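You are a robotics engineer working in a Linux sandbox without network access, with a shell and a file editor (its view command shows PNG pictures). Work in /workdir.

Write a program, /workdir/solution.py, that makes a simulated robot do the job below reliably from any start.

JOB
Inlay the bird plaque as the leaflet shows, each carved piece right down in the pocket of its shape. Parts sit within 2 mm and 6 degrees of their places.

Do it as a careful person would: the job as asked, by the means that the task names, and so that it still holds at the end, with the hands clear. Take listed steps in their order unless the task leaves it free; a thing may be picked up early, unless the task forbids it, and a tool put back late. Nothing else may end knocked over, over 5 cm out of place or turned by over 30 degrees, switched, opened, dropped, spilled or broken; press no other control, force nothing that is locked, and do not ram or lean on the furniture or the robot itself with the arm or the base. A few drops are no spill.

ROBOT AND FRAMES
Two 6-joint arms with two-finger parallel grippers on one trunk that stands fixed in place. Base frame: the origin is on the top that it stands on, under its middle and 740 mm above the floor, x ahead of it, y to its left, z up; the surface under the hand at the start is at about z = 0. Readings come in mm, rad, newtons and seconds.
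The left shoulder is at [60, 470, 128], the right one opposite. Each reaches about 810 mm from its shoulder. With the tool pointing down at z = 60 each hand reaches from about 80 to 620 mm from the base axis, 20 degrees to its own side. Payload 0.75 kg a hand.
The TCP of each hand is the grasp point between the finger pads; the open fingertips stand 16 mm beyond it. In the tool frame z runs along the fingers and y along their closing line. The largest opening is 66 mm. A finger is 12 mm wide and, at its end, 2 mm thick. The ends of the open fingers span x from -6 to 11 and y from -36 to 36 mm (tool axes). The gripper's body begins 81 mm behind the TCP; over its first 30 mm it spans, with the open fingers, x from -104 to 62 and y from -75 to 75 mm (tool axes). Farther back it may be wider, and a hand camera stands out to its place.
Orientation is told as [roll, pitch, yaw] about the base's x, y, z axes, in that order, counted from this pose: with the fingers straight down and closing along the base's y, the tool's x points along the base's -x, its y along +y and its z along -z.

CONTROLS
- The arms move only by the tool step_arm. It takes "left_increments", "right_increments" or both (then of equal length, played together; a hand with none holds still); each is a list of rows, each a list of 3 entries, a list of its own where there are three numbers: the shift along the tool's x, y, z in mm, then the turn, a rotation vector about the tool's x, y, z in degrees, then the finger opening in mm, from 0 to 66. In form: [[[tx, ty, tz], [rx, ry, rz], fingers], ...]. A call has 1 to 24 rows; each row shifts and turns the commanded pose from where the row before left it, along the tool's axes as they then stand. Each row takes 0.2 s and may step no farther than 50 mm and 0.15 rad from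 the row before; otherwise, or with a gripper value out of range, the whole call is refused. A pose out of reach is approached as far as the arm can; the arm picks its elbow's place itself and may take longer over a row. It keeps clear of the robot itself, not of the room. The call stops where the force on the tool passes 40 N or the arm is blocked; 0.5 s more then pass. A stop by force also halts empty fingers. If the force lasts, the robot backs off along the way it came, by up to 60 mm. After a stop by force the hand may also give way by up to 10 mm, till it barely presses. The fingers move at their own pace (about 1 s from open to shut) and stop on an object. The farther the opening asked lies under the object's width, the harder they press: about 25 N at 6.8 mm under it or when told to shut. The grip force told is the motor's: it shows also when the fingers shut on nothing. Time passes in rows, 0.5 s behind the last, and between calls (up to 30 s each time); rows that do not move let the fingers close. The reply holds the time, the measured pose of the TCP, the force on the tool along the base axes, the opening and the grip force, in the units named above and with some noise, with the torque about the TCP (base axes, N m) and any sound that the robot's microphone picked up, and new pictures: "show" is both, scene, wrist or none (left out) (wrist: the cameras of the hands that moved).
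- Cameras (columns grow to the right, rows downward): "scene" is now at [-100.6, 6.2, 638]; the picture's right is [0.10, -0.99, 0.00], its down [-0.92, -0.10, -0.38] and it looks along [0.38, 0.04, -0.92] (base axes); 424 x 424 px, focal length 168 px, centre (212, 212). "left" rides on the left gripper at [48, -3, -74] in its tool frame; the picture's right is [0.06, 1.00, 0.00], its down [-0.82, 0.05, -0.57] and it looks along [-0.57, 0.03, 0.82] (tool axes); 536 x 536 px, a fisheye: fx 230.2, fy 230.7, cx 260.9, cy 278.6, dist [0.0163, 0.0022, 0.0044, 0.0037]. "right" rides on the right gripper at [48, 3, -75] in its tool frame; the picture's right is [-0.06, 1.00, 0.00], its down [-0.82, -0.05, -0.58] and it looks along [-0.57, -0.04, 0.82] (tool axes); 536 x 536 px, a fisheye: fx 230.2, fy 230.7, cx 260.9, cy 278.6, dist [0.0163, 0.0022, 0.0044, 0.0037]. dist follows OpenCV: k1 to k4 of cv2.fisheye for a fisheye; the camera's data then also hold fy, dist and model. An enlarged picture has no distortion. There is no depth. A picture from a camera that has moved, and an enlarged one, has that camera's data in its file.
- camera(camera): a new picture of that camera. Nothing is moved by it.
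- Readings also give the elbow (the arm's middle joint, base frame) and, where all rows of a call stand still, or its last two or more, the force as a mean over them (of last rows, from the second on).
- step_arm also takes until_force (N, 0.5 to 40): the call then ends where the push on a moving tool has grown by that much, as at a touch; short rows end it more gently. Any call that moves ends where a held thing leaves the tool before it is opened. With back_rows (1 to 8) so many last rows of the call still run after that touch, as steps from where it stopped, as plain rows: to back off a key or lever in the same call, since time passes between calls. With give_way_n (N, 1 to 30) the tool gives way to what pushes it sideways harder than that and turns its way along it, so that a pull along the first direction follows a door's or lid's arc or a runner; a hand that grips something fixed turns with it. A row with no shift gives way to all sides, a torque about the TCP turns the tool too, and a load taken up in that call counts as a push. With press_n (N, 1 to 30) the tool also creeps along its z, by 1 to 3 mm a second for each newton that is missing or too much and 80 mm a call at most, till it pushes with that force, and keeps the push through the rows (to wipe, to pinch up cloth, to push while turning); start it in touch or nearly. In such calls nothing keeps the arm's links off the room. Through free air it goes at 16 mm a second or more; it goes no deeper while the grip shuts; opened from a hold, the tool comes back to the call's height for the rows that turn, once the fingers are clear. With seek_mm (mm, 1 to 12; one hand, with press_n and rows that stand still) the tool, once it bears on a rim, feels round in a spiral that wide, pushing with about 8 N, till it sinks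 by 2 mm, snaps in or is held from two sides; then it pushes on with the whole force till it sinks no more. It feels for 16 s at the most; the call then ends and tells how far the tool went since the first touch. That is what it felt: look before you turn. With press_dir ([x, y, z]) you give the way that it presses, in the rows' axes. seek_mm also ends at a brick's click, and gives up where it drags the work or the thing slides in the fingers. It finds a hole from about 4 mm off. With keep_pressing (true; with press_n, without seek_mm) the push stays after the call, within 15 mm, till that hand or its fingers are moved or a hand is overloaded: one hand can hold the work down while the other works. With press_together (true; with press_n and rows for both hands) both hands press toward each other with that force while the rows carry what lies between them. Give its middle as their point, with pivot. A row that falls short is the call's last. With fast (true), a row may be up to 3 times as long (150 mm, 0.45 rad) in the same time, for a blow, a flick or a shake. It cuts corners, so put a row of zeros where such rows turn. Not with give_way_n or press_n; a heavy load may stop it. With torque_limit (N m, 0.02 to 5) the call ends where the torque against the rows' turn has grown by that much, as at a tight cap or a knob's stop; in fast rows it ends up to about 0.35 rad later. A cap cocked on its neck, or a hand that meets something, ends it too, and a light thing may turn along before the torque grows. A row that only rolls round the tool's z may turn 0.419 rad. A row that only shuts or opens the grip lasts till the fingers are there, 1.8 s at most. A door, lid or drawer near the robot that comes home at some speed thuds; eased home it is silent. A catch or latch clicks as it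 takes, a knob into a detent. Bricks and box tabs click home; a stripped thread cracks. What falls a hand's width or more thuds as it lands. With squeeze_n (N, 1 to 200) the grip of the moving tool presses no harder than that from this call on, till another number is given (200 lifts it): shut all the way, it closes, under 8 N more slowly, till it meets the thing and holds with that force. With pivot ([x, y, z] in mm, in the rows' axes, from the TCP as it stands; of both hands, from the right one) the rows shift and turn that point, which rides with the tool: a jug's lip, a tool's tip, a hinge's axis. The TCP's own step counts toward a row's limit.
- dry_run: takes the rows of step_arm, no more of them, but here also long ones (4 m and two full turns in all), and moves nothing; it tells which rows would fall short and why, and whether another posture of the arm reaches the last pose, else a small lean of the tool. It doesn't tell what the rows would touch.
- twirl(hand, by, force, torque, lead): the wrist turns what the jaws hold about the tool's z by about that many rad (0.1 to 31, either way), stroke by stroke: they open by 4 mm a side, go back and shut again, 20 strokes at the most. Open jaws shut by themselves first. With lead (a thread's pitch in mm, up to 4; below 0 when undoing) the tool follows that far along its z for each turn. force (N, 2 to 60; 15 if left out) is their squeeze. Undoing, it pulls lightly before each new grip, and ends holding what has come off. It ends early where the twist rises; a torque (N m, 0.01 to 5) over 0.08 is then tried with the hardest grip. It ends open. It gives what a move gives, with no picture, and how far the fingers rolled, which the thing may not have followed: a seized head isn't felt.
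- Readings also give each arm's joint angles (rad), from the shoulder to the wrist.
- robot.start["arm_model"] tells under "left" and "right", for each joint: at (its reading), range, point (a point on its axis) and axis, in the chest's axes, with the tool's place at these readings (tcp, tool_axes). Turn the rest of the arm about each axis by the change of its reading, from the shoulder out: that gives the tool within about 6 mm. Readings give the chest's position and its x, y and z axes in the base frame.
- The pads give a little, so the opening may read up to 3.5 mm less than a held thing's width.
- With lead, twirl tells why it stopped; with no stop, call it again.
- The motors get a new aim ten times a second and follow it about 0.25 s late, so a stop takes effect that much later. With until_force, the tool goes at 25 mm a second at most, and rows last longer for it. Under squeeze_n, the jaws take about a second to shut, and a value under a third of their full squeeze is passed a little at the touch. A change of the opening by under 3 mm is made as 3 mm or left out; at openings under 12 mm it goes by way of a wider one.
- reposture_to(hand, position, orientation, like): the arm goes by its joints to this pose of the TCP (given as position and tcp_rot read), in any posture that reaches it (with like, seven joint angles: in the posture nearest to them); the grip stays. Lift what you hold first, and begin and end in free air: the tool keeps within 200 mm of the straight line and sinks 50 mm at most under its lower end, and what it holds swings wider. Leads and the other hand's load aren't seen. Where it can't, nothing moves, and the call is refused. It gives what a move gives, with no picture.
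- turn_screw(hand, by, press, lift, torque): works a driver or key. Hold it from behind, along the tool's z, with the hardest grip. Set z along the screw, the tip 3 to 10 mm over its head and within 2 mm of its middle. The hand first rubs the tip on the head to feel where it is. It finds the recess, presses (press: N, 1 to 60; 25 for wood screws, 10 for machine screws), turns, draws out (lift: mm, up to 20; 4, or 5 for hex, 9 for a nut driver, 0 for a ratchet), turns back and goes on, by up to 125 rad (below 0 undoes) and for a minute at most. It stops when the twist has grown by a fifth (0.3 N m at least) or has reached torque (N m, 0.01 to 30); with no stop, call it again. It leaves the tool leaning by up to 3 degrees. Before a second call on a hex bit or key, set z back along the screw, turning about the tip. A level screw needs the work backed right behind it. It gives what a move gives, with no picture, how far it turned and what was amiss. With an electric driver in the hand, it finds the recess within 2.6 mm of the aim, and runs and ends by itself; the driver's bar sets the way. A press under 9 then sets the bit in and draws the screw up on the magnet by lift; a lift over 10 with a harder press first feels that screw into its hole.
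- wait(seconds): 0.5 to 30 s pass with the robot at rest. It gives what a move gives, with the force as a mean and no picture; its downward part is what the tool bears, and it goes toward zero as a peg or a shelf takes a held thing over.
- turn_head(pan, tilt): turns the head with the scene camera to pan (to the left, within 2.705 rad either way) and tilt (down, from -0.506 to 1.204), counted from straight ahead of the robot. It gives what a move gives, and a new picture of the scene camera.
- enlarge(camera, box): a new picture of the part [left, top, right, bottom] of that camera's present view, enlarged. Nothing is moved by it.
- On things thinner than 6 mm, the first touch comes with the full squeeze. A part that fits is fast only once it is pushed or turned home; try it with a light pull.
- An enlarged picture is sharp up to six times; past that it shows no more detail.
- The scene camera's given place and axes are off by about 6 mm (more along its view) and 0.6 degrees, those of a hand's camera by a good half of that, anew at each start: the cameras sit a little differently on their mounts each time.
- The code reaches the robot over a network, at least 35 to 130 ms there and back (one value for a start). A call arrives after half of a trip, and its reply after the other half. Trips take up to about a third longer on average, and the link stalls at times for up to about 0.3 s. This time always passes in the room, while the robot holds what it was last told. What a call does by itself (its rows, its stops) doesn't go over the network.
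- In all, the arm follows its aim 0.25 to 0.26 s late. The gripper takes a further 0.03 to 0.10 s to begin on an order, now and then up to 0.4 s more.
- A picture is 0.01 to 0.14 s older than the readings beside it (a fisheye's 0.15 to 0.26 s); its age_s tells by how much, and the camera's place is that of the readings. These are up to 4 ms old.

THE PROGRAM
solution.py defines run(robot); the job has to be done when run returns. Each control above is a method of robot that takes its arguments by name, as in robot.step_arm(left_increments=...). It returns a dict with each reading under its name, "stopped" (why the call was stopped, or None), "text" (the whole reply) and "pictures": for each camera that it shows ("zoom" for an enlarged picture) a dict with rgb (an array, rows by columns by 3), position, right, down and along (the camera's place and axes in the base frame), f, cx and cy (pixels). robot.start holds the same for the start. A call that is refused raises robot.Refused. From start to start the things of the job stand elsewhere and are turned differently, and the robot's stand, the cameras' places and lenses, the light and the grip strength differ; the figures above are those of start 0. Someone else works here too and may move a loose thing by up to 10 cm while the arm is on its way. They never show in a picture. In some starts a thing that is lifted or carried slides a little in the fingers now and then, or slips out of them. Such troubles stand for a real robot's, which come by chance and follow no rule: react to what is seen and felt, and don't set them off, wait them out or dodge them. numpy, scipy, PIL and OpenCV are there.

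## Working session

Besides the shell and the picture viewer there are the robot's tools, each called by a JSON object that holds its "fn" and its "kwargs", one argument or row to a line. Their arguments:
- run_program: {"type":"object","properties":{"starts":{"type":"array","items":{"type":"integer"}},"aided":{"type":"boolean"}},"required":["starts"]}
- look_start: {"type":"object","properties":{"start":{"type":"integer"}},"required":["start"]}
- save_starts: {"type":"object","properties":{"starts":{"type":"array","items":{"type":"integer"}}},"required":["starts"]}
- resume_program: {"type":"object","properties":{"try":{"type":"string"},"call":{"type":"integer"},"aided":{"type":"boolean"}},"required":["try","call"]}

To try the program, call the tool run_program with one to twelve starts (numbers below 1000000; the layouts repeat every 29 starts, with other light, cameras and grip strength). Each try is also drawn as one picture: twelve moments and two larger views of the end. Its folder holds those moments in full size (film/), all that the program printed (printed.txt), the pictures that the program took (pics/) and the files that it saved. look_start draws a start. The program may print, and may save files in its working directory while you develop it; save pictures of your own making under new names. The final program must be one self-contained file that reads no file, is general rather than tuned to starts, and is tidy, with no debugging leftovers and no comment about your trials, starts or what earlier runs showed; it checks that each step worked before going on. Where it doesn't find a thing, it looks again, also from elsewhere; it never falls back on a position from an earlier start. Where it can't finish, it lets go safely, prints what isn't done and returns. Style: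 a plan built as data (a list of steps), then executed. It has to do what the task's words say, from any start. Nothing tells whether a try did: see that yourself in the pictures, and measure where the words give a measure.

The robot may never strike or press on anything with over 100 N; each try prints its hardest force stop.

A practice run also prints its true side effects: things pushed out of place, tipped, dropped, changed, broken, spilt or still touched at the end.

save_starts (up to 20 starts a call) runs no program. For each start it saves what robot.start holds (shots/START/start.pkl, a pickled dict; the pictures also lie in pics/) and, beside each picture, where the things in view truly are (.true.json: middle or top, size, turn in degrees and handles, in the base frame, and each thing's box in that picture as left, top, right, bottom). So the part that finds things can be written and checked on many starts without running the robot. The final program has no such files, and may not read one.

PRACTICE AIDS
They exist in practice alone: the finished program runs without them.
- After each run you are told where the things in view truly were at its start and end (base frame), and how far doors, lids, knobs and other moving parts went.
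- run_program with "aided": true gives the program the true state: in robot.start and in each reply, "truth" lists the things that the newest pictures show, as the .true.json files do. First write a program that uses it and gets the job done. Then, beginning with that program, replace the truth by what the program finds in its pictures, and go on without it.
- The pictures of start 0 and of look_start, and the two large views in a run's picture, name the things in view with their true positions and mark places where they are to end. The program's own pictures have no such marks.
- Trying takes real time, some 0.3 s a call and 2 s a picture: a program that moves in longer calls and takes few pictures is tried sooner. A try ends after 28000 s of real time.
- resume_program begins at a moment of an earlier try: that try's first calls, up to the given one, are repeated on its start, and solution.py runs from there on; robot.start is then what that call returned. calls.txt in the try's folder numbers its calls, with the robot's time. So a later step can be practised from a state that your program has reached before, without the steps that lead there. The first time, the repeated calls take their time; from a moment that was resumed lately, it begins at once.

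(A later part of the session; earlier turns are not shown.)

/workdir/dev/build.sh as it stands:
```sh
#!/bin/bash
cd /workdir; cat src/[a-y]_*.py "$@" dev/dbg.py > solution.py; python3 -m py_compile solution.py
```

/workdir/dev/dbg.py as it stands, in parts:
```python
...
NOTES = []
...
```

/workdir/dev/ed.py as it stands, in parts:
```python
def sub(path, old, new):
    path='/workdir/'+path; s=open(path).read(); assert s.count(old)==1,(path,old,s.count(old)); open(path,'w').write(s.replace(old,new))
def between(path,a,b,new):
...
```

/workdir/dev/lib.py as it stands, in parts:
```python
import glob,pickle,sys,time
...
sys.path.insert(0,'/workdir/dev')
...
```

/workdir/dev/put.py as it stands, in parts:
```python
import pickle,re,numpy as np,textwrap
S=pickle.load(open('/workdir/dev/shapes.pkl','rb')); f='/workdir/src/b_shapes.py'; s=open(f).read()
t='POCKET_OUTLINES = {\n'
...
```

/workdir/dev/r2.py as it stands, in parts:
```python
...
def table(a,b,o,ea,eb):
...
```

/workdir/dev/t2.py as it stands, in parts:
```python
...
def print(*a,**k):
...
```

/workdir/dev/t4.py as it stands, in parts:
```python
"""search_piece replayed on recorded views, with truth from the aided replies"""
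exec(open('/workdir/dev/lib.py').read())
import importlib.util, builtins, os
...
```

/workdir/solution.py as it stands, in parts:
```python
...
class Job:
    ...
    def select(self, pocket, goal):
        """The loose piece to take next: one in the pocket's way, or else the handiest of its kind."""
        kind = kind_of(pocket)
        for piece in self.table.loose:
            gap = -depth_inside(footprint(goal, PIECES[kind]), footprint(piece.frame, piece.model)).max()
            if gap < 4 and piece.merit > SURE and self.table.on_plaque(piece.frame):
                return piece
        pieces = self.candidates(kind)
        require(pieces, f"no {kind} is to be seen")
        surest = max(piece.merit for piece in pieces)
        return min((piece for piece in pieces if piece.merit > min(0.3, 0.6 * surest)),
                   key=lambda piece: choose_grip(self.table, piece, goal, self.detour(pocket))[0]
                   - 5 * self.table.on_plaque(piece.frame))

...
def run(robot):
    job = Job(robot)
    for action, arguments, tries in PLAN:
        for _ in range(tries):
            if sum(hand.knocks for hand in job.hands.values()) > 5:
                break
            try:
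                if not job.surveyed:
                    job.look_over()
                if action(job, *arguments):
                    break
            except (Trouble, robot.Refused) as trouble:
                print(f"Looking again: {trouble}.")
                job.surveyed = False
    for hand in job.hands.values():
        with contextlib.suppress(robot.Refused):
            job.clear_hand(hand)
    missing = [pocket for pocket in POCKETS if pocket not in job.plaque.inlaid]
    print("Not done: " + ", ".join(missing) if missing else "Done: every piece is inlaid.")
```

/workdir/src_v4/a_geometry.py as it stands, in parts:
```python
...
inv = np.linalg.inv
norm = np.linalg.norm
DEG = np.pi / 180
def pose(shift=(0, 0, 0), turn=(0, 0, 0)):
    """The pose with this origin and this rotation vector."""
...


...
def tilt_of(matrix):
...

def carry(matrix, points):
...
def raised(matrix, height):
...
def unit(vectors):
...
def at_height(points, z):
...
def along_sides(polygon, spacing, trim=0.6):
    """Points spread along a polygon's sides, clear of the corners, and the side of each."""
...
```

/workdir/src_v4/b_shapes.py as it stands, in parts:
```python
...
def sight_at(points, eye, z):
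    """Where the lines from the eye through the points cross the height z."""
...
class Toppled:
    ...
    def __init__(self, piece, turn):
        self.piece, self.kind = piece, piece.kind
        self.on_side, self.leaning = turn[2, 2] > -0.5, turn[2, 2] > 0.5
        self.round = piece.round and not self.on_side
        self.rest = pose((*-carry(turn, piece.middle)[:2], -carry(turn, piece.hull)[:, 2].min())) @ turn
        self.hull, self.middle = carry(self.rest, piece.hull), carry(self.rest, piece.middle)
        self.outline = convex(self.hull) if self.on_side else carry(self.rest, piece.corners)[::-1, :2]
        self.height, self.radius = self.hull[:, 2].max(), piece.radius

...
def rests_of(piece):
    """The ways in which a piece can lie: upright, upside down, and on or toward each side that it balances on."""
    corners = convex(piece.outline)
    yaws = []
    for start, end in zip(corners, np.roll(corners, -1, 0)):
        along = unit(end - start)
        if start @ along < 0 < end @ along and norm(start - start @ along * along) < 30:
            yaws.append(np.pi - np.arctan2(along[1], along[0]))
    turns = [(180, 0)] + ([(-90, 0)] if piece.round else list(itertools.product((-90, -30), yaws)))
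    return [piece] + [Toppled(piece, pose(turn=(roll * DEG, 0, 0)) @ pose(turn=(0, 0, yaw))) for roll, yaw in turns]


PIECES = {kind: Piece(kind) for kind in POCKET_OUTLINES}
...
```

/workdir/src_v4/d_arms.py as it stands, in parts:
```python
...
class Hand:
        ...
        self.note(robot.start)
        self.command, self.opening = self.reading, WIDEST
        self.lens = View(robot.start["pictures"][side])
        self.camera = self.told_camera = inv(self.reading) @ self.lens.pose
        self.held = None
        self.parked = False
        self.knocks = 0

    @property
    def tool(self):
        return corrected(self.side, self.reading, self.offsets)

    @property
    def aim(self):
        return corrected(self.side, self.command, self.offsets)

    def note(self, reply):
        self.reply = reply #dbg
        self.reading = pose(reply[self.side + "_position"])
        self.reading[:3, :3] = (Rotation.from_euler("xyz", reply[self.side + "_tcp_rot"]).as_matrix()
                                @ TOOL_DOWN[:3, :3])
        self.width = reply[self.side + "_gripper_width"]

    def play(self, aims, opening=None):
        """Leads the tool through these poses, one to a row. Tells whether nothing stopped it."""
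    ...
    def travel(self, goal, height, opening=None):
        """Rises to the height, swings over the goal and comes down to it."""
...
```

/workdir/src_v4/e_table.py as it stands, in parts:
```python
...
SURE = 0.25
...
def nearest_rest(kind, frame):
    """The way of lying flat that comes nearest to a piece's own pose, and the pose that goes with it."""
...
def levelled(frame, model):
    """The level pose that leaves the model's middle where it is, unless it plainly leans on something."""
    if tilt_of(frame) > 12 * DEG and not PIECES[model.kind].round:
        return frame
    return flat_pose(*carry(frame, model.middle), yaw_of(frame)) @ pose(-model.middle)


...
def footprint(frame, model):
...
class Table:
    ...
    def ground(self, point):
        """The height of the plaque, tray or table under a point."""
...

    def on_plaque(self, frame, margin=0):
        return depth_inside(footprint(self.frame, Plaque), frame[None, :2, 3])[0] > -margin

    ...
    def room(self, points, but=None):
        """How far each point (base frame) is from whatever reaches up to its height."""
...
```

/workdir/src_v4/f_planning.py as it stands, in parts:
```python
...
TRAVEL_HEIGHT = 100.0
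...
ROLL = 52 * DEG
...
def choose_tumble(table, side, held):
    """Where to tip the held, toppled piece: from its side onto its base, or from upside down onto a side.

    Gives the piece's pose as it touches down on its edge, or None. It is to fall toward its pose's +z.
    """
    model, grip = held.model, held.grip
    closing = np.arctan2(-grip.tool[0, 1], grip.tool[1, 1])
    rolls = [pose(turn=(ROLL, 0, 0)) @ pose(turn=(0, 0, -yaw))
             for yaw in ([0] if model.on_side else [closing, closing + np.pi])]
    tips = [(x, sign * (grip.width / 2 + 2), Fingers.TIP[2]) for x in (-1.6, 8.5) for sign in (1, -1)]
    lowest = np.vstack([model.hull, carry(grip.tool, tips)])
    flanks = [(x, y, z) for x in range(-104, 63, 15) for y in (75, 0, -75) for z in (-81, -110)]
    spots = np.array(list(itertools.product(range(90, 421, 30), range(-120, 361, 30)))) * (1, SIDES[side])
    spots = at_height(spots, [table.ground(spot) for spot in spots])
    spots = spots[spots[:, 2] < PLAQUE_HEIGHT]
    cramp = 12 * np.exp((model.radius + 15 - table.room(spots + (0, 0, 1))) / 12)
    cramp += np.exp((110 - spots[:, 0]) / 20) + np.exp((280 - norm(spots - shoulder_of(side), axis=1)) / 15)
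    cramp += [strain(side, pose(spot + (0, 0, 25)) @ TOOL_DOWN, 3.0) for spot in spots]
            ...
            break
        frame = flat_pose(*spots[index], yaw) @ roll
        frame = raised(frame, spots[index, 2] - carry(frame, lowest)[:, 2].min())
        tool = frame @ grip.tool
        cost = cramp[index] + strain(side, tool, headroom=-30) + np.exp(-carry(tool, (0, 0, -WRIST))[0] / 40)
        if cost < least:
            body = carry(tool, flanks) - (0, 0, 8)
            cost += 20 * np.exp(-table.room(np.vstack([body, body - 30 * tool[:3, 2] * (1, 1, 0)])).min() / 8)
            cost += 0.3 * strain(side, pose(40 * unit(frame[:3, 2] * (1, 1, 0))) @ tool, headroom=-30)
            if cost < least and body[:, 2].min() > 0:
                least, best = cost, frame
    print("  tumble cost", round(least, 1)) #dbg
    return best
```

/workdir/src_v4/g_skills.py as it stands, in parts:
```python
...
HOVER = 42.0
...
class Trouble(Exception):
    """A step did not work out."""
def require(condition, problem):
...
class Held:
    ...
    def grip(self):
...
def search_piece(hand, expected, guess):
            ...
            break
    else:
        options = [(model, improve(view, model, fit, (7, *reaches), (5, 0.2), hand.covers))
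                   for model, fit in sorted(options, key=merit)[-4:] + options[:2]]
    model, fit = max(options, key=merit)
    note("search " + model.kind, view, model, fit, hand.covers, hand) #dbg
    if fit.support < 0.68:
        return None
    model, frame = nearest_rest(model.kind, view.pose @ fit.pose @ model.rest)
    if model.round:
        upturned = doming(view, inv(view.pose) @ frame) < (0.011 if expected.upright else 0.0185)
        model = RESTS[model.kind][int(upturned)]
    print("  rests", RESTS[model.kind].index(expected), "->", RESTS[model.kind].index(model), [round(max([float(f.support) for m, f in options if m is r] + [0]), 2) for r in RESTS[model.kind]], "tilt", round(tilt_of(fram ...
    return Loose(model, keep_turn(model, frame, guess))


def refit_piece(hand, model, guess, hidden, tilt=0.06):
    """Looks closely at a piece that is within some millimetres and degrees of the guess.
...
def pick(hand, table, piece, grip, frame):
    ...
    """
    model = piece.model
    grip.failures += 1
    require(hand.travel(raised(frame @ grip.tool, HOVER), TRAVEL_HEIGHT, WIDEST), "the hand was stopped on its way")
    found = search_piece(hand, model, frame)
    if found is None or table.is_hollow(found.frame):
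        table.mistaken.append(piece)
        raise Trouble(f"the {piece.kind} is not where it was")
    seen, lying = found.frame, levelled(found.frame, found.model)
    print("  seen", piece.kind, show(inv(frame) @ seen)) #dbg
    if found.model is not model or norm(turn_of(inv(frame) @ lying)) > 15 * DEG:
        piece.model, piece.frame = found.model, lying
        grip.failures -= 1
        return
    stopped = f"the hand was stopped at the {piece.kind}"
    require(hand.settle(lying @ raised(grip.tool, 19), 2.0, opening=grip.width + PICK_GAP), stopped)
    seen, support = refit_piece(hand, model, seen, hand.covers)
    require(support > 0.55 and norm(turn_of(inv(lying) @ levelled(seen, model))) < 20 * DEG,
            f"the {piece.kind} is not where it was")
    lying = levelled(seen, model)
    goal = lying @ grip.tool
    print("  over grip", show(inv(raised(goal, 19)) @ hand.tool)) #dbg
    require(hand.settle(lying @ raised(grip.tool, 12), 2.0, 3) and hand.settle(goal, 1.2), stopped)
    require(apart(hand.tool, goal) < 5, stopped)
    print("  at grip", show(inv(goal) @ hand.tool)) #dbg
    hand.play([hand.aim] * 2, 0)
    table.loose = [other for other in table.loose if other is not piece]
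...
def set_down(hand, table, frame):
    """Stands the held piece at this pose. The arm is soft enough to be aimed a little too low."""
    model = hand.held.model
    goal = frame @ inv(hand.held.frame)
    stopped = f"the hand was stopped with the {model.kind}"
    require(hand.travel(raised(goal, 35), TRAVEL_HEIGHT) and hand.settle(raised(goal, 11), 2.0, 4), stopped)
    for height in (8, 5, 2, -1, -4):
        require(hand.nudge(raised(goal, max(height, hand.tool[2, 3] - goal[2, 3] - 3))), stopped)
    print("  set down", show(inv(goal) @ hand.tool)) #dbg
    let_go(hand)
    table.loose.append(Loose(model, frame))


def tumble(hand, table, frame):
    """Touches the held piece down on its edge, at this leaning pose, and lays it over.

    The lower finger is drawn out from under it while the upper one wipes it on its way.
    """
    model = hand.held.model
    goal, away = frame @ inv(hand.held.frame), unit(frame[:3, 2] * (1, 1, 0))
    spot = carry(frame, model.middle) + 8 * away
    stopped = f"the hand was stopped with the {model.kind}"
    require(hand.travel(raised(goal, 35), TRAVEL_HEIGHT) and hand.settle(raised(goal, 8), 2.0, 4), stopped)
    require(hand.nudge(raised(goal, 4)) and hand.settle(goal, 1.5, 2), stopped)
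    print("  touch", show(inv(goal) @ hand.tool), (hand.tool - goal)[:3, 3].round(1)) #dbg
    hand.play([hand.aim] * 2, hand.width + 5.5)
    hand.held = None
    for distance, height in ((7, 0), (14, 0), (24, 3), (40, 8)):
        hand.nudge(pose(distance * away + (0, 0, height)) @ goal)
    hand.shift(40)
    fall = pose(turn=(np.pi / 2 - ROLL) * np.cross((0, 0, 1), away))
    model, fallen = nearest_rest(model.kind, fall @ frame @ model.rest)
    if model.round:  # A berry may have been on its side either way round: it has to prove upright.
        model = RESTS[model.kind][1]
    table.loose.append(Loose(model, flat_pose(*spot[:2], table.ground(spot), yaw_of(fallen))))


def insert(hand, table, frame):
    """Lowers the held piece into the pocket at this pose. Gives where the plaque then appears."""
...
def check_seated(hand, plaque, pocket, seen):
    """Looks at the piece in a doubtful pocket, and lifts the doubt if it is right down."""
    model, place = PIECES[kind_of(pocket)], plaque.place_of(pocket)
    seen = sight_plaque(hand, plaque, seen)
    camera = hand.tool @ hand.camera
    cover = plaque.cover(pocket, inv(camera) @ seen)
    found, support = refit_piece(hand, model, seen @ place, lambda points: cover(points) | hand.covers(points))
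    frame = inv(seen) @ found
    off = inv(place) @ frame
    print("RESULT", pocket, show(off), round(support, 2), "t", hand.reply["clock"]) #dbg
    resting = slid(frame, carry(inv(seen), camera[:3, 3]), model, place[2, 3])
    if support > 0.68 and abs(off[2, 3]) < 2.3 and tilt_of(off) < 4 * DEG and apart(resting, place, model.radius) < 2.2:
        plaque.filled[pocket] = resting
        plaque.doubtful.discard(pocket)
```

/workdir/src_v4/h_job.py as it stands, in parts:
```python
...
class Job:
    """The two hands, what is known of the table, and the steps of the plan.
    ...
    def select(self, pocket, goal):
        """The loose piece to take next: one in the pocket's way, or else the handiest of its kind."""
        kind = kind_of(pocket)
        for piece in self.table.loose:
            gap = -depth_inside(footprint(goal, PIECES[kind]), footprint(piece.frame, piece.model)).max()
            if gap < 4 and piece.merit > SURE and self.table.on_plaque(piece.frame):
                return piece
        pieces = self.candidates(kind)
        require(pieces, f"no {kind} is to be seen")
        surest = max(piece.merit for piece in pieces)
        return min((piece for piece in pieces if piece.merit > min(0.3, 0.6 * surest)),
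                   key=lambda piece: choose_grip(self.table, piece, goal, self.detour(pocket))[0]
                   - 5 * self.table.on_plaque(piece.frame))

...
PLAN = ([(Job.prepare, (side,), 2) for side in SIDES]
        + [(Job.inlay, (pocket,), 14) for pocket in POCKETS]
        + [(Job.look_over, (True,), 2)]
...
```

```bash
cd /workdir; cat > /tmp/e.py <<'EOF'
import sys; sys.path.insert(0,'/workdir/dev')
from ed import *
sub('src/b_shapes.py',"turn[2, 2] > -0.5, turn[2, 2] > 0.5","turn[2, 2] > -0.5, turn[2, 2] > 0.1")
sub('src/b_shapes.py',"itertools.product((-90, -30), yaws)","itertools.product((-90, -60, -30), yaws)")
sub('src/e_table.py','''    """The level pose that leaves the model's middle where it is, unless it plainly leans on something."""
    if tilt_of(frame) > 12 * DEG and not PIECES[model.kind].round:
        return frame
''','''    """The level pose that leaves the model's middle where it is, unless its faces plainly lean."""
    lean = abs(np.arcsin(frame[2, 1])) if model.on_side else tilt_of(frame)
    if lean > 12 * DEG and not PIECES[model.kind].round:
        return frame
''')
sub('src/e_table.py','''    def on_plaque(self, frame, margin=0):
''','''    def rested(self, frame, eye, model):
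        """The pose of a piece on its side, whose distance shows badly, slid along the line of sight to the ground."""
        middle = carry(frame, model.middle)
        resting = sight_at(middle[None], eye, self.ground(middle) + model.middle[2])[0]
        under = at_height(footprint(frame, model), self.ground(middle) + 1)
        if model.on_side and norm(resting - middle) < 20 and self.room(under, loose=False).min() > 0:
            return pose(resting - middle) @ frame
        return frame

    def on_plaque(self, frame, margin=0):
''')
sub('src/g_skills.py','''    model, frame = nearest_rest(model.kind, view.pose @ fit.pose @ model.rest)
    if model.round:
''','''    own = view.pose @ fit.pose @ model.rest
    model, frame = nearest_rest(model.kind, own)
    if model.on_side and expected.on_side and not expected.leaning and tilt_of(own @ inv(expected.rest)) < 30 * DEG:
        model, frame = expected, own @ inv(expected.rest)
    if model.round:
''')
EOF
python3 /tmp/e.py; time timeout 570 python3 dev/t4.py "c['tilt']>8 and (c['run']=='026_start115' or c['tilt']<85)"
```

```text
70 good 48 none 0 time 4.2
20_3 206 long l t23 e7 0.86 14,-8 | 22_11 292 body t36 e34 0.77 60,-7 | 26_115 321 long l t79 e86 0.71 4,13 | 26_115 328 long l t79 e96 0.78 5,10 | 26_115 331 long l t79 e97 0.74 7,14 | 26_115 334 long l t79 e96 0.77 4,12 | 26_115 337 long l t79 e83 0.71 12,16 | 26_115 344 long l t79 e97 0.80 4,10 | 26_115 347 long l t79 e97 0.72 7,15 | 26_115 349 long l t79 e91 0.69 10,18 | 26_115 358 long l t79 e97 0.77 4,11 | 26_115 364 long l t79 e96 0.74 5,11 | 26_115 367 long l t79 e83 0.73 8,14 | 26_115 374 long l t79 e97 0.80 4,10 | 26_115 377 long l t79 e97 0.77 6,13 | 26_115 380 long l t79 e96 0.81 4,11 | 26_115 383 long l t79 e83 0.74 8,14 | 26_115 494 long l t90 e90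 0.84 7,8 | 26_115 500 long l t90 e90 0.84 7,8 | 26_115 510 long l t90 e90 0.82 5,8 | 26_115 512 long l t90 e90 0.85 6,10 | 26_115 796 long l t90 e89 0.84 4,7
real	2m30.144s
user	4m25.025s
sys	0m1.343s
```

```bash
cd /workdir; cat > /tmp/e.py <<'EOF'
import sys; sys.path.insert(0,'/workdir/dev')
from ed import *
between('src/e_table.py','    def rested(self','    def on_plaque(','''    def rested(self, frame, eye, model, but):
        """A piece on its side shows its distance badly: its pose, slid along the line of sight onto bare ground."""
        middle = carry(frame, model.middle)
        ground = self.ground(middle)
        shift = sight_at(middle[None], eye, ground + model.middle[2])[0] - middle
        rim = along_sides(footprint(pose(shift) @ frame, model), 3)[0]
        bare = self.room(at_height(rim, ground + 1), but).min() > 0
        return pose(shift) @ frame if model.on_side and bare and norm(shift) < 20 else frame

''')
sub('src/d_arms.py','''    def note(self, reply):
''','''    @property
    def eye(self):
        return (self.tool @ self.camera)[:3, 3]

    def note(self, reply):
''')
sub('src/g_skills.py','''    seen, lying = found.frame, levelled(found.frame, found.model)
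''','''    seen = table.rested(found.frame, hand.eye, found.model, piece)
    lying = levelled(seen, found.model)
''')
sub('src/g_skills.py','''    seen, support = refit_piece(hand, model, seen, hand.covers)
    require(support > 0.55 and''','''    seen, support = refit_piece(hand, model, seen, hand.covers)
    seen = table.rested(seen, hand.eye, model, piece)
    require(support > 0.55 and''')
sub('src/g_skills.py','''    camera = hand.tool @ hand.camera
    cover = plaque.cover(pocket, inv(camera) @ seen)
''','''    cover = plaque.cover(pocket, inv(hand.tool @ hand.camera) @ seen)
''')
sub('src/g_skills.py',"carry(inv(seen), camera[:3, 3])","carry(inv(seen), hand.eye)")
# tumble with the hand square to the roll
sub('src/f_planning.py','''    Gives the piece's pose as it touches down on its edge, or None. It is to fall toward its pose's +z.
''','''    Gives the piece's pose as it touches down on its edge, or None. It is to fall the way that the hand leans.
''')
sub('src/f_planning.py','''    rolls = [pose(turn=(ROLL, 0, 0)) @ pose(turn=(0, 0, -yaw))
             for yaw in ([0] if model.on_side else [closing, closing + np.pi])]
''','''    rolls = []
    for yaw in [0] if model.on_side else [closing, closing + np.pi]:
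        ahead, _, up = (pose(turn=(0, 0, -yaw)) @ grip.tool)[:3, 2]
        rolls.append(pose(turn=(ROLL, 0, 0)) @ pose(turn=(0, np.arctan2(ahead, -up), 0)) @ pose(turn=(0, 0, -yaw)))
''')
sub('src/f_planning.py',"pose(40 * unit(frame[:3, 2] * (1, 1, 0))) @ tool","pose(-40 * unit(tool[:3, 2] * (1, 1, 0))) @ tool")
sub('src/g_skills.py','''    goal, away = frame @ inv(hand.held.frame), unit(frame[:3, 2] * (1, 1, 0))
''','''    goal = frame @ inv(hand.held.frame)
    away = -unit(goal[:3, 2] * (1, 1, 0))
''')
sub('src/h_job.py',"if gap < 4 and piece.merit > SURE and self.table.on_plaque(piece.frame):","if gap < 4 and self.table.on_plaque(piece.frame):")
sub('src/h_job.py',"(Job.inlay, (pocket,), 14)","(Job.inlay, (pocket,), 24)")
EOF
python3 /tmp/e.py; cat dev/t2.py | head -50; sed -n '/^def pick/,/^def let_go/p' src/g_skills.py
```

```text
"""survey on recorded scene tiles with toppled pieces"""
exec(open('/workdir/dev/lib.py').read())
import builtins
from show import load,pic
NAMES={'bird body':'body','bird wing':'wing','bird tail':'tail'}
cands=[]
def print(*a,**k):
    if a[0]=='   cand': cands.append(a)
def work(job):
    run,n,things=job; cv2.setNumThreads(1); del cands[:]
    class Rb:
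        start=pickle.load(open(f'/workdir/shots/{int(run.split("start")[1])%29}/start.pkl','rb')); it=iter([pic(run,k) for k in (n-2,n-1,n)])
        def enlarge(self,**k): return {'pictures':{'zoom':next(self.it)}}
    T=Table(Rb()); t0=time.time(); T.survey(False)
    TR={(NAMES.get(t['name'],t['name']),tuple(t['centre'])):t['tilt'] for t in things if NAMES.get(t['name'],t['name']) in PIECES}
    out=f'{run} {n} {time.time()-t0:.0f}s plaque={T.frame is not None} '; used=set()
    for (k,c),tilt in TR.items():
        m=[p for p in T.loose if p.kind==k and norm(p.frame[:2,3]-c[:2])<22]
        used|=set(m)
        if not m: out+=f' MISS({k} {tilt} {c})'
        else:
            p=min(m,key=lambda p:norm(p.frame[:2,3]-c[:2])); got=0 if p.model.upright else 30 if p.model.leaning else 90 if p.model.on_side else 180
            if tilt or got or p.merit<.3: out+=f' {k[:2]}{tilt}>{got}:{p.merit:.2f}'
    for p in T.loose:
        if p not in used: out+=f' FALSE({p.kind} {RESTS[p.kind].index(p.model)} {p.frame[:2,3].round()} {p.merit:.2f})'
    return out
if __name__=='__main__':
    jobs=[]
    for s in range(4):
        run=f'020_start{s}'; S=[N for N in load(run)[1] if N['what'].startswith('scene')]
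        jobs+=[(run,int(N['tag'][:3]),N['things']) for N in (S[-1],S[len(S)//2])]
    import multiprocessing as mp
    for o in mp.Pool(2).imap(work,jobs): builtins.print(o)
def pick(hand, table, piece, grip, frame):
    """Takes a loose piece with this grip; frame is the piece's pose that the grip refers to.

    Where the piece proves to lie otherwise than thought, it notes that and takes nothing.
    """
    model = piece.model
    grip.failures += 1
    require(hand.travel(raised(frame @ grip.tool, HOVER), TRAVEL_HEIGHT, WIDEST), "the hand was stopped on its way")
    found = search_piece(hand, model, frame)
    if found is None or table.is_hollow(found.frame):
        table.mistaken.append(piece)
        raise Trouble(f"the {piece.kind} is not where it was")
    seen = table.rested(found.frame, hand.eye, found.model, piece)
    lying = levelled(seen, found.model)
    print("  seen", piece.kind, show(inv(frame) @ seen)) #dbg
    if found.model is not model or norm(turn_of(inv(frame) @ lying)) > 15 * DEG:
        piece.model, piece.frame = found.model, lying
        grip.failures -= 1
        return
    stopped = f"the hand was stopped at the {piece.kind}"
    require(hand.settle(lying @ raised(grip.tool, 19), 2.0, opening=grip.width + PICK_GAP), stopped)
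    seen, support = refit_piece(hand, model, seen, hand.covers)
    seen = table.rested(seen, hand.eye, model, piece)
    require(support > 0.55 and norm(turn_of(inv(lying) @ levelled(seen, model))) < 20 * DEG,
            f"the {piece.kind} is not where it was")
    lying = levelled(seen, model)
    goal = lying @ grip.tool
    print("  over grip", show(inv(raised(goal, 19)) @ hand.tool)) #dbg
    require(hand.settle(lying @ raised(grip.tool, 12), 2.0, 3) and hand.settle(goal, 1.2), stopped)
    require(apart(hand.tool, goal) < 5, stopped)
    print("  at grip", show(inv(goal) @ hand.tool)) #dbg
    hand.play([hand.aim] * 2, 0)
    table.loose = [other for other in table.loose if other is not piece]
    off = inv(hand.tool) @ seen @ grip.tool
    between_pads = pose(off[:3, 3] * (1, 0, 1), turn_of(off) * (0, 1, 0)) @ inv(grip.tool)
    hand.held = Held(model, between_pads, lying, grip)
    require(hand.shift(24), f"the {piece.kind} could not be lifted")
    check_held(hand)
    grip.failures -= 1


def let_go(hand):
```

```bash
cd /workdir; timeout 400 python3 dev/t2.py | cut -c1-260; cat > dev/x_drop.py <<'EOF'
# practice harness: opens the fingers over the pocket for some pieces, to exercise the recovery
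_insert = insert; DROPPED = []; RNG = []
NAMES = {"body": "bird body", "wing": "bird wing", "tail": "bird tail"}
def insert(hand, table, frame):
    if not RNG: RNG.append(np.random.default_rng(int(abs(hand.robot.start["left_position"][0]) * 1000) + SEED))
    rng, key = RNG[0], tuple((inv(table.frame) @ frame)[:3, 3].round(-1))
    if key not in DROPPED:
        DROPPED.append(key)
        if rng.random() < SHARE:
            goal = frame @ inv(hand.held.frame)
            hand.travel(pose((*rng.normal(0, 5, 2), 0)) @ raised(goal, max(HOVER, TRAVEL_HEIGHT - 10 - goal[2, 3])), TRAVEL_HEIGHT)
            kind = hand.held.kind
            hand.play([hand.aim] * 2, hand.width + 6); hand.held = None
            print("DROP", kind)
            raise Trouble("DROPPED " + kind)
    return _insert(hand, table, frame)
_search = search_piece
def search_piece(hand, expected, guess):
    found = _search(hand, expected, guess)
    things = hand.robot.calls[-1][2].get("truth", [])
    mine = sorted(((round(norm(np.array(x["centre"][:2]) - guess[:2, 3])), x["tilt"], x["centre"]) for x in things if x["name"] == NAMES.get(expected.kind, expected.kind)))
    print("  TRUTH", mine[:1], "" if found else "NONE"); NOTES[-1]["truth"] = mine[:1]
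    return found
SEED, SHARE = 5, 0.5
EOF
dev/build.sh dev/x_drop.py
```

```text
020_start0 298 16s plaque=True  bo90>90:0.26 MISS(tail 90 (322.0, 142.0, 10.0)) lo90>90:0.25 lo180>0:0.53 sh90>90:0.41 MISS(berry 90 (286.0, 109.0, 33.0)) FALSE(berry 0 [325. 147.] 0.32) FALSE(tail 3 [284. 114.] 0.22)
020_start0 180 10s plaque=True  bo90>90:0.26 ta90>0:0.27 lo90>90:0.33 lo180>0:0.52
020_start1 302 14s plaque=True  bo0>0:0.23 wi180>0:0.26 lo90>90:0.43 lo90>90:0.46 lo90>90:0.51 sh24>30:0.61 sh180>0:0.52 sh90>90:0.56 be90>90:0.65 be90>90:0.27
020_start1 179 7s plaque=True  bo0>0:0.25 wi180>0:0.25 lo90>90:0.53 lo90>90:0.48 lo90>90:0.49
020_start2 289 9s plaque=True  br90>0:0.28 lo90>90:0.48 lo90>90:0.53 lo90>90:0.31 sh90>90:0.47 sh180>0:0.41 be90>0:0.32
020_start2 169 6s plaque=True  br90>0:0.29 lo90>90:0.51 lo90>90:0.32
020_start3 323 22s plaque=True  bo180>180:0.23 wi90>90:0.63 ta90>90:0.63 br180>0:0.27 lo23>30:0.33 lo180>0:0.54 sh90>90:0.50 sh90>0:0.35 MISS(berry 90 (27.0, 254.0, 9.0))
020_start3 200 18s plaque=True  bo180>180:0.23 wi90>90:0.64 ta90>90:0.64 br180>0:0.28 lo23>30:0.34 lo180>0:0.54
```

{"fn": "run_program", "kwargs": {
  "starts": [1,4,7,10,13,16],
  "aided": true
}}

```text
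start 1: the program ran to its end; ended at 2363 s after 1596 calls; force stops 0; side effects: none; picture: runs/027_start1/film.png
truly, at the start (base frame, mm): walnut plaque middle [359.0, 4.0, 12.0], turned -80.0 degrees; bird body middle [401.0, 350.0, 16.0], turned -102.0 degrees; bird wing middle [411.0, 246.0, 15.0], turned -65.0 degrees; bird tail middle [325.0, 234.0, 16.0], turned -125.0 degrees; branch middle [281.0, 351.0, 15.0], turned -80.0 degrees; long leaf middle [401.0, -187.0, 15.0], turned -90.0 degrees; long leaf middle [400.0, -263.0, 15.0], turned -105.0 degrees; long leaf middle [400.0, -340.0, 15.0], turned -150.0 degrees; short leaf middle [296.0, -188.0, 15.0], turned -120.0 degrees; short leaf middle [296.0, -263.0, 15.0], turned -80.0 degrees; short leaf middle [296.0, -338.0, 15.0], turned -25.0 degrees; berry middle [84.0, 250.0, 9.0], turned -85.0 degrees; berry middle [260.0, 215.0, 15.0], turned -90.0 degrees; leaf tray middle [355.0, -265.0, 8.0], turned -90.0 degrees; bird tray middle [355.0, 305.0, 8.0], turned -90.0 degrees; leaflet middle [600.0, 20.0, 133.0], turned -90.0 degrees
truly, at the end (base frame, mm): walnut plaque middle [358.0, 6.0, 12.0], turned -79.0 degrees; bird body middle [370.0, 16.0, 28.0], turned -79.0 degrees; bird wing middle [363.0, 7.0, 41.0], turned -79.0 degrees; bird tail middle [315.0, -27.0, 28.0], turned -80.0 degrees; branch middle [312.0, 33.0, 27.0], turned -88.0 degrees; long leaf middle [363.0, 76.0, 27.0], turned -64.0 degrees; long leaf middle [328.0, -71.0, 27.0], turned 140.0 degrees; long leaf middle [491.0, -33.0, 9.0], turned 16.0 degrees; short leaf middle [505.0, 107.0, 12.0], turned -89.0 degrees; short leaf middle [378.0, -61.0, 27.0], turned -160.0 degrees; short leaf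 middle [272.0, 58.0, 27.0], turned 45.0 degrees; berry middle [438.0, 0.0, 27.0], turned 16.0 degrees; berry middle [279.0, 3.0, 27.0], turned 169.0 degrees; bird tray middle [381.0, 307.0, 8.0], turned -92.0 degrees; leaf tray middle [361.0, -265.0, 8.0], turned -90.0 degrees; duster middle [321.0, -521.0, 19.0], its own corners [[269.0, -541.0, 7.0], [227.0, -470.0, 1.0], [317.0, -547.0, 44.0], [369.0, -599.0, 1.0]], 21% lying open
#1596 Not done: upper long leaf, upper short leaf

start 4: the program ran to its end; ended at 2772 s after 1820 calls; force stops 0; side effects: none; picture: runs/027_start4/film.png
truly, at the start (base frame, mm): walnut plaque middle [361.0, -4.0, 12.0], turned -94.0 degrees; bird body middle [401.0, 350.0, 16.0], turned -102.0 degrees; bird wing middle [411.0, 246.0, 15.0], turned -65.0 degrees; bird tail middle [325.0, 234.0, 16.0], turned -125.0 degrees; branch middle [281.0, 351.0, 15.0], turned -80.0 degrees; long leaf middle [396.0, -194.0, 15.0], turned -92.0 degrees; long leaf middle [393.0, -270.0, 15.0], turned -107.0 degrees; long leaf middle [390.0, -346.0, 15.0], turned -152.0 degrees; short leaf middle [291.0, -191.0, 15.0], turned -122.0 degrees; short leaf middle [289.0, -266.0, 15.0], turned -82.0 degrees; short leaf middle [286.0, -341.0, 15.0], turned -27.0 degrees; berry middle [138.0, 303.0, 9.0], turned -37.0 degrees; berry middle [260.0, 215.0, 15.0], turned -90.0 degrees; leaf tray middle [348.0, -270.0, 8.0], turned -92.0 degrees; bird tray middle [355.0, 305.0, 8.0], turned -90.0 degrees; leaflet middle [615.0, 48.0, 133.0], turned -89.0 degrees
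truly, at the end (base frame, mm): walnut plaque middle [359.0, -6.0, 12.0], turned -96.0 degrees; bird body middle [374.0, 0.0, 28.0], turned -96.0 degrees; bird wing middle [370.0, -7.0, 46.0], turned -110.0 degrees; bird tail middle [309.0, -25.0, 28.0], turned -96.0 degrees; branch middle [322.0, 32.0, 27.0], turned -104.0 degrees; long leaf middle [383.0, 59.0, 27.0], turned -80.0 degrees; long leaf middle [309.0, -72.0, 27.0], turned 124.0 degrees; long leaf middle [414.0, -75.0, 27.0], turned -130.0 degrees; short leaf middle [438.0, 53.0, 27.0], turned -61.0 degrees; short leaf middle [360.0, -75.0, 27.0], turned -175.0 degrees; short leaf middle [292.0, 67.0, 27.0], turned 29.0 degrees; berry middle [282.0, 13.0, 27.0], turned -171.0 degrees; berry middle [434.0, -34.0, 27.0], turned -84.0 degrees; bird tray middle [374.0, 298.0, 8.0], turned -90.0 degrees; leaf tray middle [348.0, -270.0, 8.0], turned -92.0 degrees; duster middle [321.0, -521.0, 19.0], its own corners [[269.0, -541.0, 7.0], [227.0, -470.0, 1.0], [317.0, -547.0, 44.0], [369.0, -599.0, 1.0]], 21% lying open
#1820 Not done: wing

start 7: the program ran to its end; ended at 3194 s after 1816 calls; force stops 0; side effects: none; picture: runs/027_start7/film.png
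truly, at the start (base frame, mm): walnut plaque middle [364.0, 37.0, 12.0], turned -91.0 degrees; bird body middle [397.0, 355.0, 16.0], turned -101.0 degrees; bird wing middle [409.0, 251.0, 15.0], turned -64.0 degrees; bird tail middle [323.0, 238.0, 16.0], turned -124.0 degrees; branch middle [278.0, 354.0, 15.0], turned -79.0 degrees; long leaf middle [401.0, -187.0, 15.0], turned -90.0 degrees; long leaf middle [400.0, -263.0, 15.0], turned -105.0 degrees; long leaf middle [400.0, -340.0, 15.0], turned -150.0 degrees; short leaf middle [296.0, -188.0, 15.0], turned -120.0 degrees; short leaf middle [296.0, -263.0, 15.0], turned -80.0 degrees; short leaf middle [296.0, -338.0, 15.0], turned -25.0 degrees; berry middle [221.0, 325.0, 15.0], turned -103.0 degrees; berry middle [258.0, 218.0, 15.0], turned -89.0 degrees; leaf tray middle [355.0, -265.0, 8.0], turned -90.0 degrees; bird tray middle [352.0, 310.0, 8.0], turned -89.0 degrees; leaflet middle [615.0, 59.0, 133.0], turned -88.0 degrees
truly, at the end (base frame, mm): walnut plaque middle [364.0, 37.0, 12.0], turned -91.0 degrees; bird body middle [379.0, 45.0, 28.0], turned -91.0 degrees; bird wing middle [393.0, 13.0, 35.0], turned -144.0 degrees; bird tail middle [316.0, 15.0, 28.0], turned -91.0 degrees; branch middle [325.0, 73.0, 27.0], turned -99.0 degrees; long leaf middle [384.0, 104.0, 27.0], turned -76.0 degrees; long leaf middle [425.0, -27.0, 27.0], turned -127.0 degrees; long leaf middle [500.0, -1.0, 9.0], turned 158.0 degrees; short leaf middle [370.0, -32.0, 27.0], turned -173.0 degrees; short leaf middle [440.0, 101.0, 27.0], turned -56.0 degrees; short leaf middle [292.0, 106.0, 27.0], turned 34.0 degrees; berry middle [287.0, 51.0, 27.0], turned 45.0 degrees; bird tray middle [349.0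, 320.0, 8.0], turned -90.0 degrees; leaf tray middle [355.0, -265.0, 8.0], turned -90.0 degrees; duster middle [321.0, -521.0, 19.0], its own corners [[269.0, -541.0, 7.0], [227.0, -470.0, 1.0], [317.0, -547.0, 44.0], [369.0, -599.0, 1.0]], 21% lying open; leaflet middle [615.0, 59.0, 133.0], turned -88.0 degrees
#1816 Not done: wing, lower long leaf

start 10: the program ran to its end; ended at 1819 s after 1273 calls; force stops 0; side effects: none; picture: runs/027_start10/film.png
truly, at the start (base frame, mm): walnut plaque middle [295.0, 16.0, 12.0], turned 23.0 degrees; bird body middle [401.0, 350.0, 16.0], turned -102.0 degrees; bird wing middle [411.0, 246.0, 15.0], turned -65.0 degrees; bird tail middle [325.0, 234.0, 16.0], turned -125.0 degrees; branch middle [281.0, 351.0, 15.0], turned -80.0 degrees; long leaf middle [401.0, -187.0, 15.0], turned -90.0 degrees; long leaf middle [400.0, -263.0, 15.0], turned -105.0 degrees; long leaf middle [400.0, -340.0, 15.0], turned -150.0 degrees; short leaf middle [296.0, -188.0, 15.0], turned -120.0 degrees; short leaf middle [296.0, -263.0, 15.0], turned -80.0 degrees; short leaf middle [296.0, -338.0, 15.0], turned -25.0 degrees; berry middle [237.0, 352.0, 15.0], turned 146.0 degrees; berry middle [260.0, 215.0, 15.0], turned -90.0 degrees; leaf tray middle [355.0, -265.0, 8.0], turned -90.0 degrees; bird tray middle [355.0, 305.0, 8.0], turned -90.0 degrees; leaflet middle [607.0, 29.0, 133.0], turned -91.0 degrees
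truly, at the end (base frame, mm): walnut plaque middle [294.0, 14.0, 12.0], turned 23.0 degrees; bird body middle [281.0, 25.0, 28.0], turned 23.0 degrees; bird wing middle [290.0, 23.0, 45.0], turned 23.0 degrees; bird tail middle [334.0, -20.0, 28.0], turned 23.0 degrees; branch middle [277.0, -36.0, 27.0], turned 15.0 degrees; long leaf middle [328.0, 96.0, 27.0], turned -12.0 degrees; long leaf middle [224.0, 6.0, 27.0], turned 38.0 degrees; long leaf middle [375.0, 1.0, 27.0], turned -117.0 degrees; short leaf middle [204.0, 55.0, 27.0], turned 58.0 degrees; short leaf middle [261.0, -80.0, 27.0], turned 146.0 degrees; short leaf middle [354.0, 48.0, 27.0], turned -57.0 degrees; berry middle [282.0, 93.0, 27.0], turned 124.0 degrees; berry middle [313.0, -63.0, 27.0], turned -49.0 degrees; leaf tray middle [355.0, -265.0, 8.0], turned -90.0 degrees; bird tray middle [370.0, 304.0, 8.0], turned -90.0 degrees; duster middle [321.0, -521.0, 19.0], its own corners [[269.0, -541.0, 7.0], [227.0, -470.0, 1.0], [317.0, -547.0, 44.0], [369.0, -599.0, 1.0]], 21% lying open
#1273 Not done: wing

start 13: the program ran to its end; ended at 2219 s after 1381 calls; force stops 0; side effects: none; picture: runs/027_start13/film.png
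truly, at the start (base frame, mm): walnut plaque middle [353.0, 20.0, 12.0], turned -169.0 degrees; bird body middle [401.0, 350.0, 16.0], turned -102.0 degrees; bird wing middle [411.0, 246.0, 15.0], turned -65.0 degrees; bird tail middle [325.0, 234.0, 16.0], turned -125.0 degrees; branch middle [281.0, 351.0, 15.0], turned -80.0 degrees; long leaf middle [401.0, -187.0, 15.0], turned -90.0 degrees; long leaf middle [400.0, -263.0, 15.0], turned -105.0 degrees; long leaf middle [400.0, -340.0, 15.0], turned -150.0 degrees; short leaf middle [296.0, -188.0, 15.0], turned -120.0 degrees; short leaf middle [296.0, -263.0, 15.0], turned -80.0 degrees; short leaf middle [296.0, -338.0, 15.0], turned -25.0 degrees; berry middle [257.0, 289.0, 15.0], turned -105.0 degrees; berry middle [260.0, 215.0, 15.0], turned -90.0 degrees; leaf tray middle [355.0, -265.0, 8.0], turned -90.0 degrees; bird tray middle [355.0, 305.0, 8.0], turned -90.0 degrees; leaflet middle [607.0, 13.0, 133.0], turned -92.0 degrees
truly, at the end (base frame, mm): walnut plaque middle [345.0, 14.0, 12.0], turned -166.0 degrees; bird body middle [357.0, 2.0, 28.0], turned -166.0 degrees; bird wing middle [347.0, 14.0, 48.0], turned 179.0 degrees; bird tail middle [311.0, 54.0, 28.0], turned -166.0 degrees; branch middle [369.0, 61.0, 27.0], turned -173.0 degrees; long leaf middle [300.0, -61.0, 27.0], turned 160.0 degrees; long leaf middle [267.0, 38.0, 27.0], turned 54.0 degrees; long leaf middle [415.0, 14.0, 27.0], turned -151.0 degrees; short leaf middle [486.0, -34.0, 9.0], turned 5.0 degrees; short leaf middle [392.0, 102.0, 27.0], turned -41.0 degrees; short leaf middle [281.0, -11.0, 27.0], turned 115.0 degrees; berry middle [338.0, 92.0, 27.0], turned -121.0 degrees; berry middle [345.0, -66.0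, 27.0], turned -150.0 degrees; leaf tray middle [355.0, -265.0, 8.0], turned -90.0 degrees; bird tray middle [355.0, 305.0, 8.0], turned -90.0 degrees; duster middle [321.0, -521.0, 19.0], its own corners [[269.0, -541.0, 7.0], [227.0, -470.0, 1.0], [317.0, -547.0, 44.0], [369.0, -599.0, 1.0]], 21% lying open
#1381 Not done: wing, upper short leaf

start 16: the program ran to its end; ended at 1878 s after 1280 calls; force stops 0; side effects: none; picture: runs/027_start16/film.png
truly, at the start (base frame, mm): walnut plaque middle [350.0, 14.0, 12.0], turned -84.0 degrees; bird body middle [401.0, 350.0, 16.0], turned -102.0 degrees; bird wing middle [411.0, 245.0, 15.0], turned -65.0 degrees; bird tail middle [325.0, 234.0, 16.0], turned -125.0 degrees; branch middle [282.0, 351.0, 15.0], turned -80.0 degrees; long leaf middle [401.0, -187.0, 15.0], turned -90.0 degrees; long leaf middle [400.0, -264.0, 15.0], turned -105.0 degrees; long leaf middle [400.0, -340.0, 15.0], turned -150.0 degrees; short leaf middle [296.0, -188.0, 15.0], turned -120.0 degrees; short leaf middle [296.0, -263.0, 15.0], turned -80.0 degrees; short leaf middle [296.0, -338.0, 15.0], turned -25.0 degrees; berry middle [157.0, 258.0, 9.0], turned 99.0 degrees; berry middle [260.0, 215.0, 15.0], turned -90.0 degrees; leaf tray middle [355.0, -265.0, 8.0], turned -90.0 degrees; bird tray middle [355.0, 305.0, 8.0], turned -90.0 degrees; leaflet middle [612.0, -15.0, 133.0], turned -89.0 degrees
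truly, at the end (base frame, mm): walnut plaque middle [349.0, 15.0, 12.0], turned -84.0 degrees; bird body middle [363.0, 24.0, 28.0], turned -84.0 degrees; bird wing middle [354.0, 20.0, 46.0], turned -70.0 degrees; bird tail middle [304.0, -14.0, 28.0], turned -84.0 degrees; branch middle [306.0, 46.0, 27.0], turned -92.0 degrees; long leaf middle [417.0, -41.0, 27.0], turned -119.0 degrees; long leaf middle [360.0, 84.0, 27.0], turned -69.0 degrees; long leaf middle [314.0, -60.0, 27.0], turned 136.0 degrees; short leaf middle [414.0, 88.0, 27.0], turned -49.0 degrees; short leaf middle [364.0, -53.0, 27.0], turned -164.0 degrees; short leaf middle [269.0, 73.0, 27.0], turned 41.0 degrees; berry middle [270.0, 18.0, 27.0], turned 16.0 degrees; bird tray middle [355.0, 305.0, 8.0], turned -90.0 degrees; leaf tray middle [354.0, -268.0, 8.0], turned -90.0 degrees; duster middle [321.0, -521.0, 19.0], its own corners [[269.0, -541.0, 7.0], [227.0, -470.0, 1.0], [316.0, -547.0, 44.0], [369.0, -599.0, 1.0]], 21% lying open; leaflet middle [612.0, -15.0, 133.0], turned -89.0 degrees
#1280 Not done: wing
```

```bash
cd /workdir; cp final_v1.py solution.py; for s in 1 4 7 10 13 16; do echo "## $s"; grep -h "DROP \|Looking\|RESULT\|tumble \[\|relay" runs/027_start$s/log.txt | grep -v DROPPED | sed 's/RESULT \([a-z ]*\) \[.*/OK \1/; s/Looking again: //; s/ tumble \[.*/ T/; s/ relay.*/ R/' | awk '{n=$1; $1=""; if ($0==p) c++; else {if (p!="") printf "%s%s%s;", f, p, (c>1?" x"c:""); p=$0; f=n; c=1}} END{print f p " x" c}' | sed 's/the hand was stopped/stop/g; s/is not where it was/notthere/g; s/ is to be seen/ unseen/g; s/ leaf//g; s/#[0-9]* OK/ OK/g; s/the //g'; done
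```

```text
## 1
#48 DROP body;#55 body notthere.; OK body; OK wing;#165 DROP tail;#185 T; OK tail;#250 DROP branch;#270 T x3; OK branch; OK left long;#453 DROP long; OK upper long;#496 long is out of reach. x3; OK lower long;#587 DROP short; OK upper short; OK right short;#666 short is out of reach. x4;#688 short notthere.;#693 short is out of reach.;#699 short notthere. x2; OK lower short;#788 DROP berry;#808 stop with berry.;#832 T x2; OK upper berry;#917 berry notthere. x4;#983 no berry unseen.;#1006 berry notthere. x3;#1067 no berry unseen. x7;#1202 berry notthere.;#1221 no berry unseen. x8; OK upper long;#1372 long notthere.;#1392 berry notthere.;#1426 T;#1455 no long unseen.; OK upper short;#1467 short notthere.;#1486 no short unseen. x2;#1522 short notthere.;#1541 T; OK lower berry x1
## 4
#49 DROP body;#54 body is out of reach. x2;#78 no body unseen.; OK body;#134 DROP wing;#147 wing notthere.;#152 wing is out of reach.;#157 wing notthere.;#176 it is not clear how wing lies.;#191 wing notthere.;#196 wing is out of reach.;#209 wing notthere.;#220 wing is out of reach.;#235 wing notthere.;#246 wing is out of reach.;#272 wing is not between fingers. x2;#309 wing notthere. x2;#355 wing is not between fingers.;#374 wing is out of reach.;#404 wing is not between fingers. x2;#442 wing is out of reach.;#459 wing notthere. x2;#485 no wing unseen.;#498 wing notthere.;#519 DROP tail;#540 T; OK tail;#613 DROP branch;#630 T x2;#688 R;#718 T x2;#768 R;#795 T x11; OK branch; OK left long; OK upper long; OK lower long; OK upper short;#1344 DROP short;#1369 T; OK right short;#1434 DROP short;#1453 T; OK lower short;#1516 DROP berry;#1544 stop with berry. x2;#1607 wing notthere.;#1615 berry notthere.;#1641 stop with berry.; OK upper berry; OK lower berry;#1768 wing is out of reach.;#1781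 wing notthere.;#1800 wing is out of reach. x2
## 7
#47 DROP body; OK body;#102 DROP wing;#111 wing notthere. x3;#134 wing is out of reach.;#146 wing notthere. x2;#160 wing is out of reach.;#167 wing notthere.;#178 wing is out of reach.;#205 wing is not between fingers.;#218 wing notthere.;#241 wing is not between fingers.;#264 stop at wing.;#285 wing notthere.;#301 wing is out of reach.;#313 wing notthere.;#332 wing is out of reach.;#350 wing notthere.;#369 wing is out of reach. x4;#424 wing notthere.; OK tail;#484 DROP branch; OK branch;#545 R; OK left long;#614 DROP long; OK upper long;#662 long is out of reach. x4;#696 no long unseen. x3;#743 long is out of reach. x2;#771 no long unseen. x9;#944 wing notthere.;#963 no long unseen. x5;#1054 R; OK upper short x2;#1139 DROP short; OK right short;#1199 DROP short;#1217 stop at short. x5;#1310 T;#1330 it is not clear how short lies.;#1347 T x4; OK lower short; OK upper berry;#1552 DROP berry;#1559 berry notthere. x3;#1578 berry is out of reach.;#1583 berry notthere. x2;#1609 R; OK lower berry;#1683 stop at wing.;#1700 wing is out of reach. x2;#1730 wing notthere.; OK branch;#1754 no long unseen. x4
## 10
 OK body;#95 DROP wing;#106 wing is out of reach. x3;#147 no wing unseen.;#160 wing is out of reach.;#173 wing notthere. x2;#213 no wing unseen. x5;#307 wing notthere.;#328 wing is out of reach.;#347 no wing unseen.;#368 wing is out of reach. x2;#406 no wing unseen. x2;#439 wing notthere.;#458 no wing unseen.;#479 wing is not between fingers.;#498 no wing unseen.; OK tail; OK branch;#601 DROP long;#620 T; OK left long; OK upper long; OK lower long;#778 DROP short; OK upper short; OK right short;#876 T; OK lower short;#962 DROP berry;#988 T; OK upper berry;#1060 T x2;#1114 DROP berry;#1140 T; OK lower berry;#1209 wing is out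 of reach. x4
## 13
#48 DROP body; OK body;#109 DROP wing;#120 wing is out of reach. x4;#162 wing notthere.;#181 wing is out of reach.;#198 wing notthere. x2;#238 no wing unseen.;#261 wing is out of reach. x2;#309 wing notthere. x2;#345 wing is out of reach. x2;#383 no wing unseen. x2;#425 wing notthere. x2;#466 no wing unseen.;#485 wing notthere.;#516 it is not clear how wing lies.;#536 no wing unseen.;#553 DROP tail;#567 tail is not between fingers.;#586 T; OK tail; OK branch; OK left long;#735 DROP long;#754 T x2; OK upper long;#850 T; OK lower long;#1006 DROP short; OK upper short; OK right short;#1085 short is out of reach.;#1102 stop at short.; OK lower short; OK upper berry; OK lower berry;#1279 wing notthere. x2;#1322 wing is out of reach. x2; OK upper short;#1355 short notthere.;#1362 short is out of reach. x2;#1376 short notthere. x1
## 16
 OK body;#88 DROP wing;#99 wing is out of reach.;#112 wing notthere.;#123 wing is out of reach.;#147 wing notthere.;#158 wing is out of reach.;#171 wing notthere. x3;#220 no wing unseen. x5;#320 wing is not between fingers.;#339 wing is out of reach.;#358 no wing unseen.;#377 wing is out of reach. x3;#434 no wing unseen. x4; OK tail; OK branch;#618 DROP long; OK left long;#684 DROP long;#703 T; OK upper long;#780 T; OK lower long;#855 DROP short;#879 short is not between fingers.; OK upper short; OK right short;#1003 DROP short;#1024 T x3; OK lower short; OK upper berry; OK lower berry;#1230 wing is out of reach. x2;#1260 no wing unseen.;#1275 wing is out of reach. x1
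```

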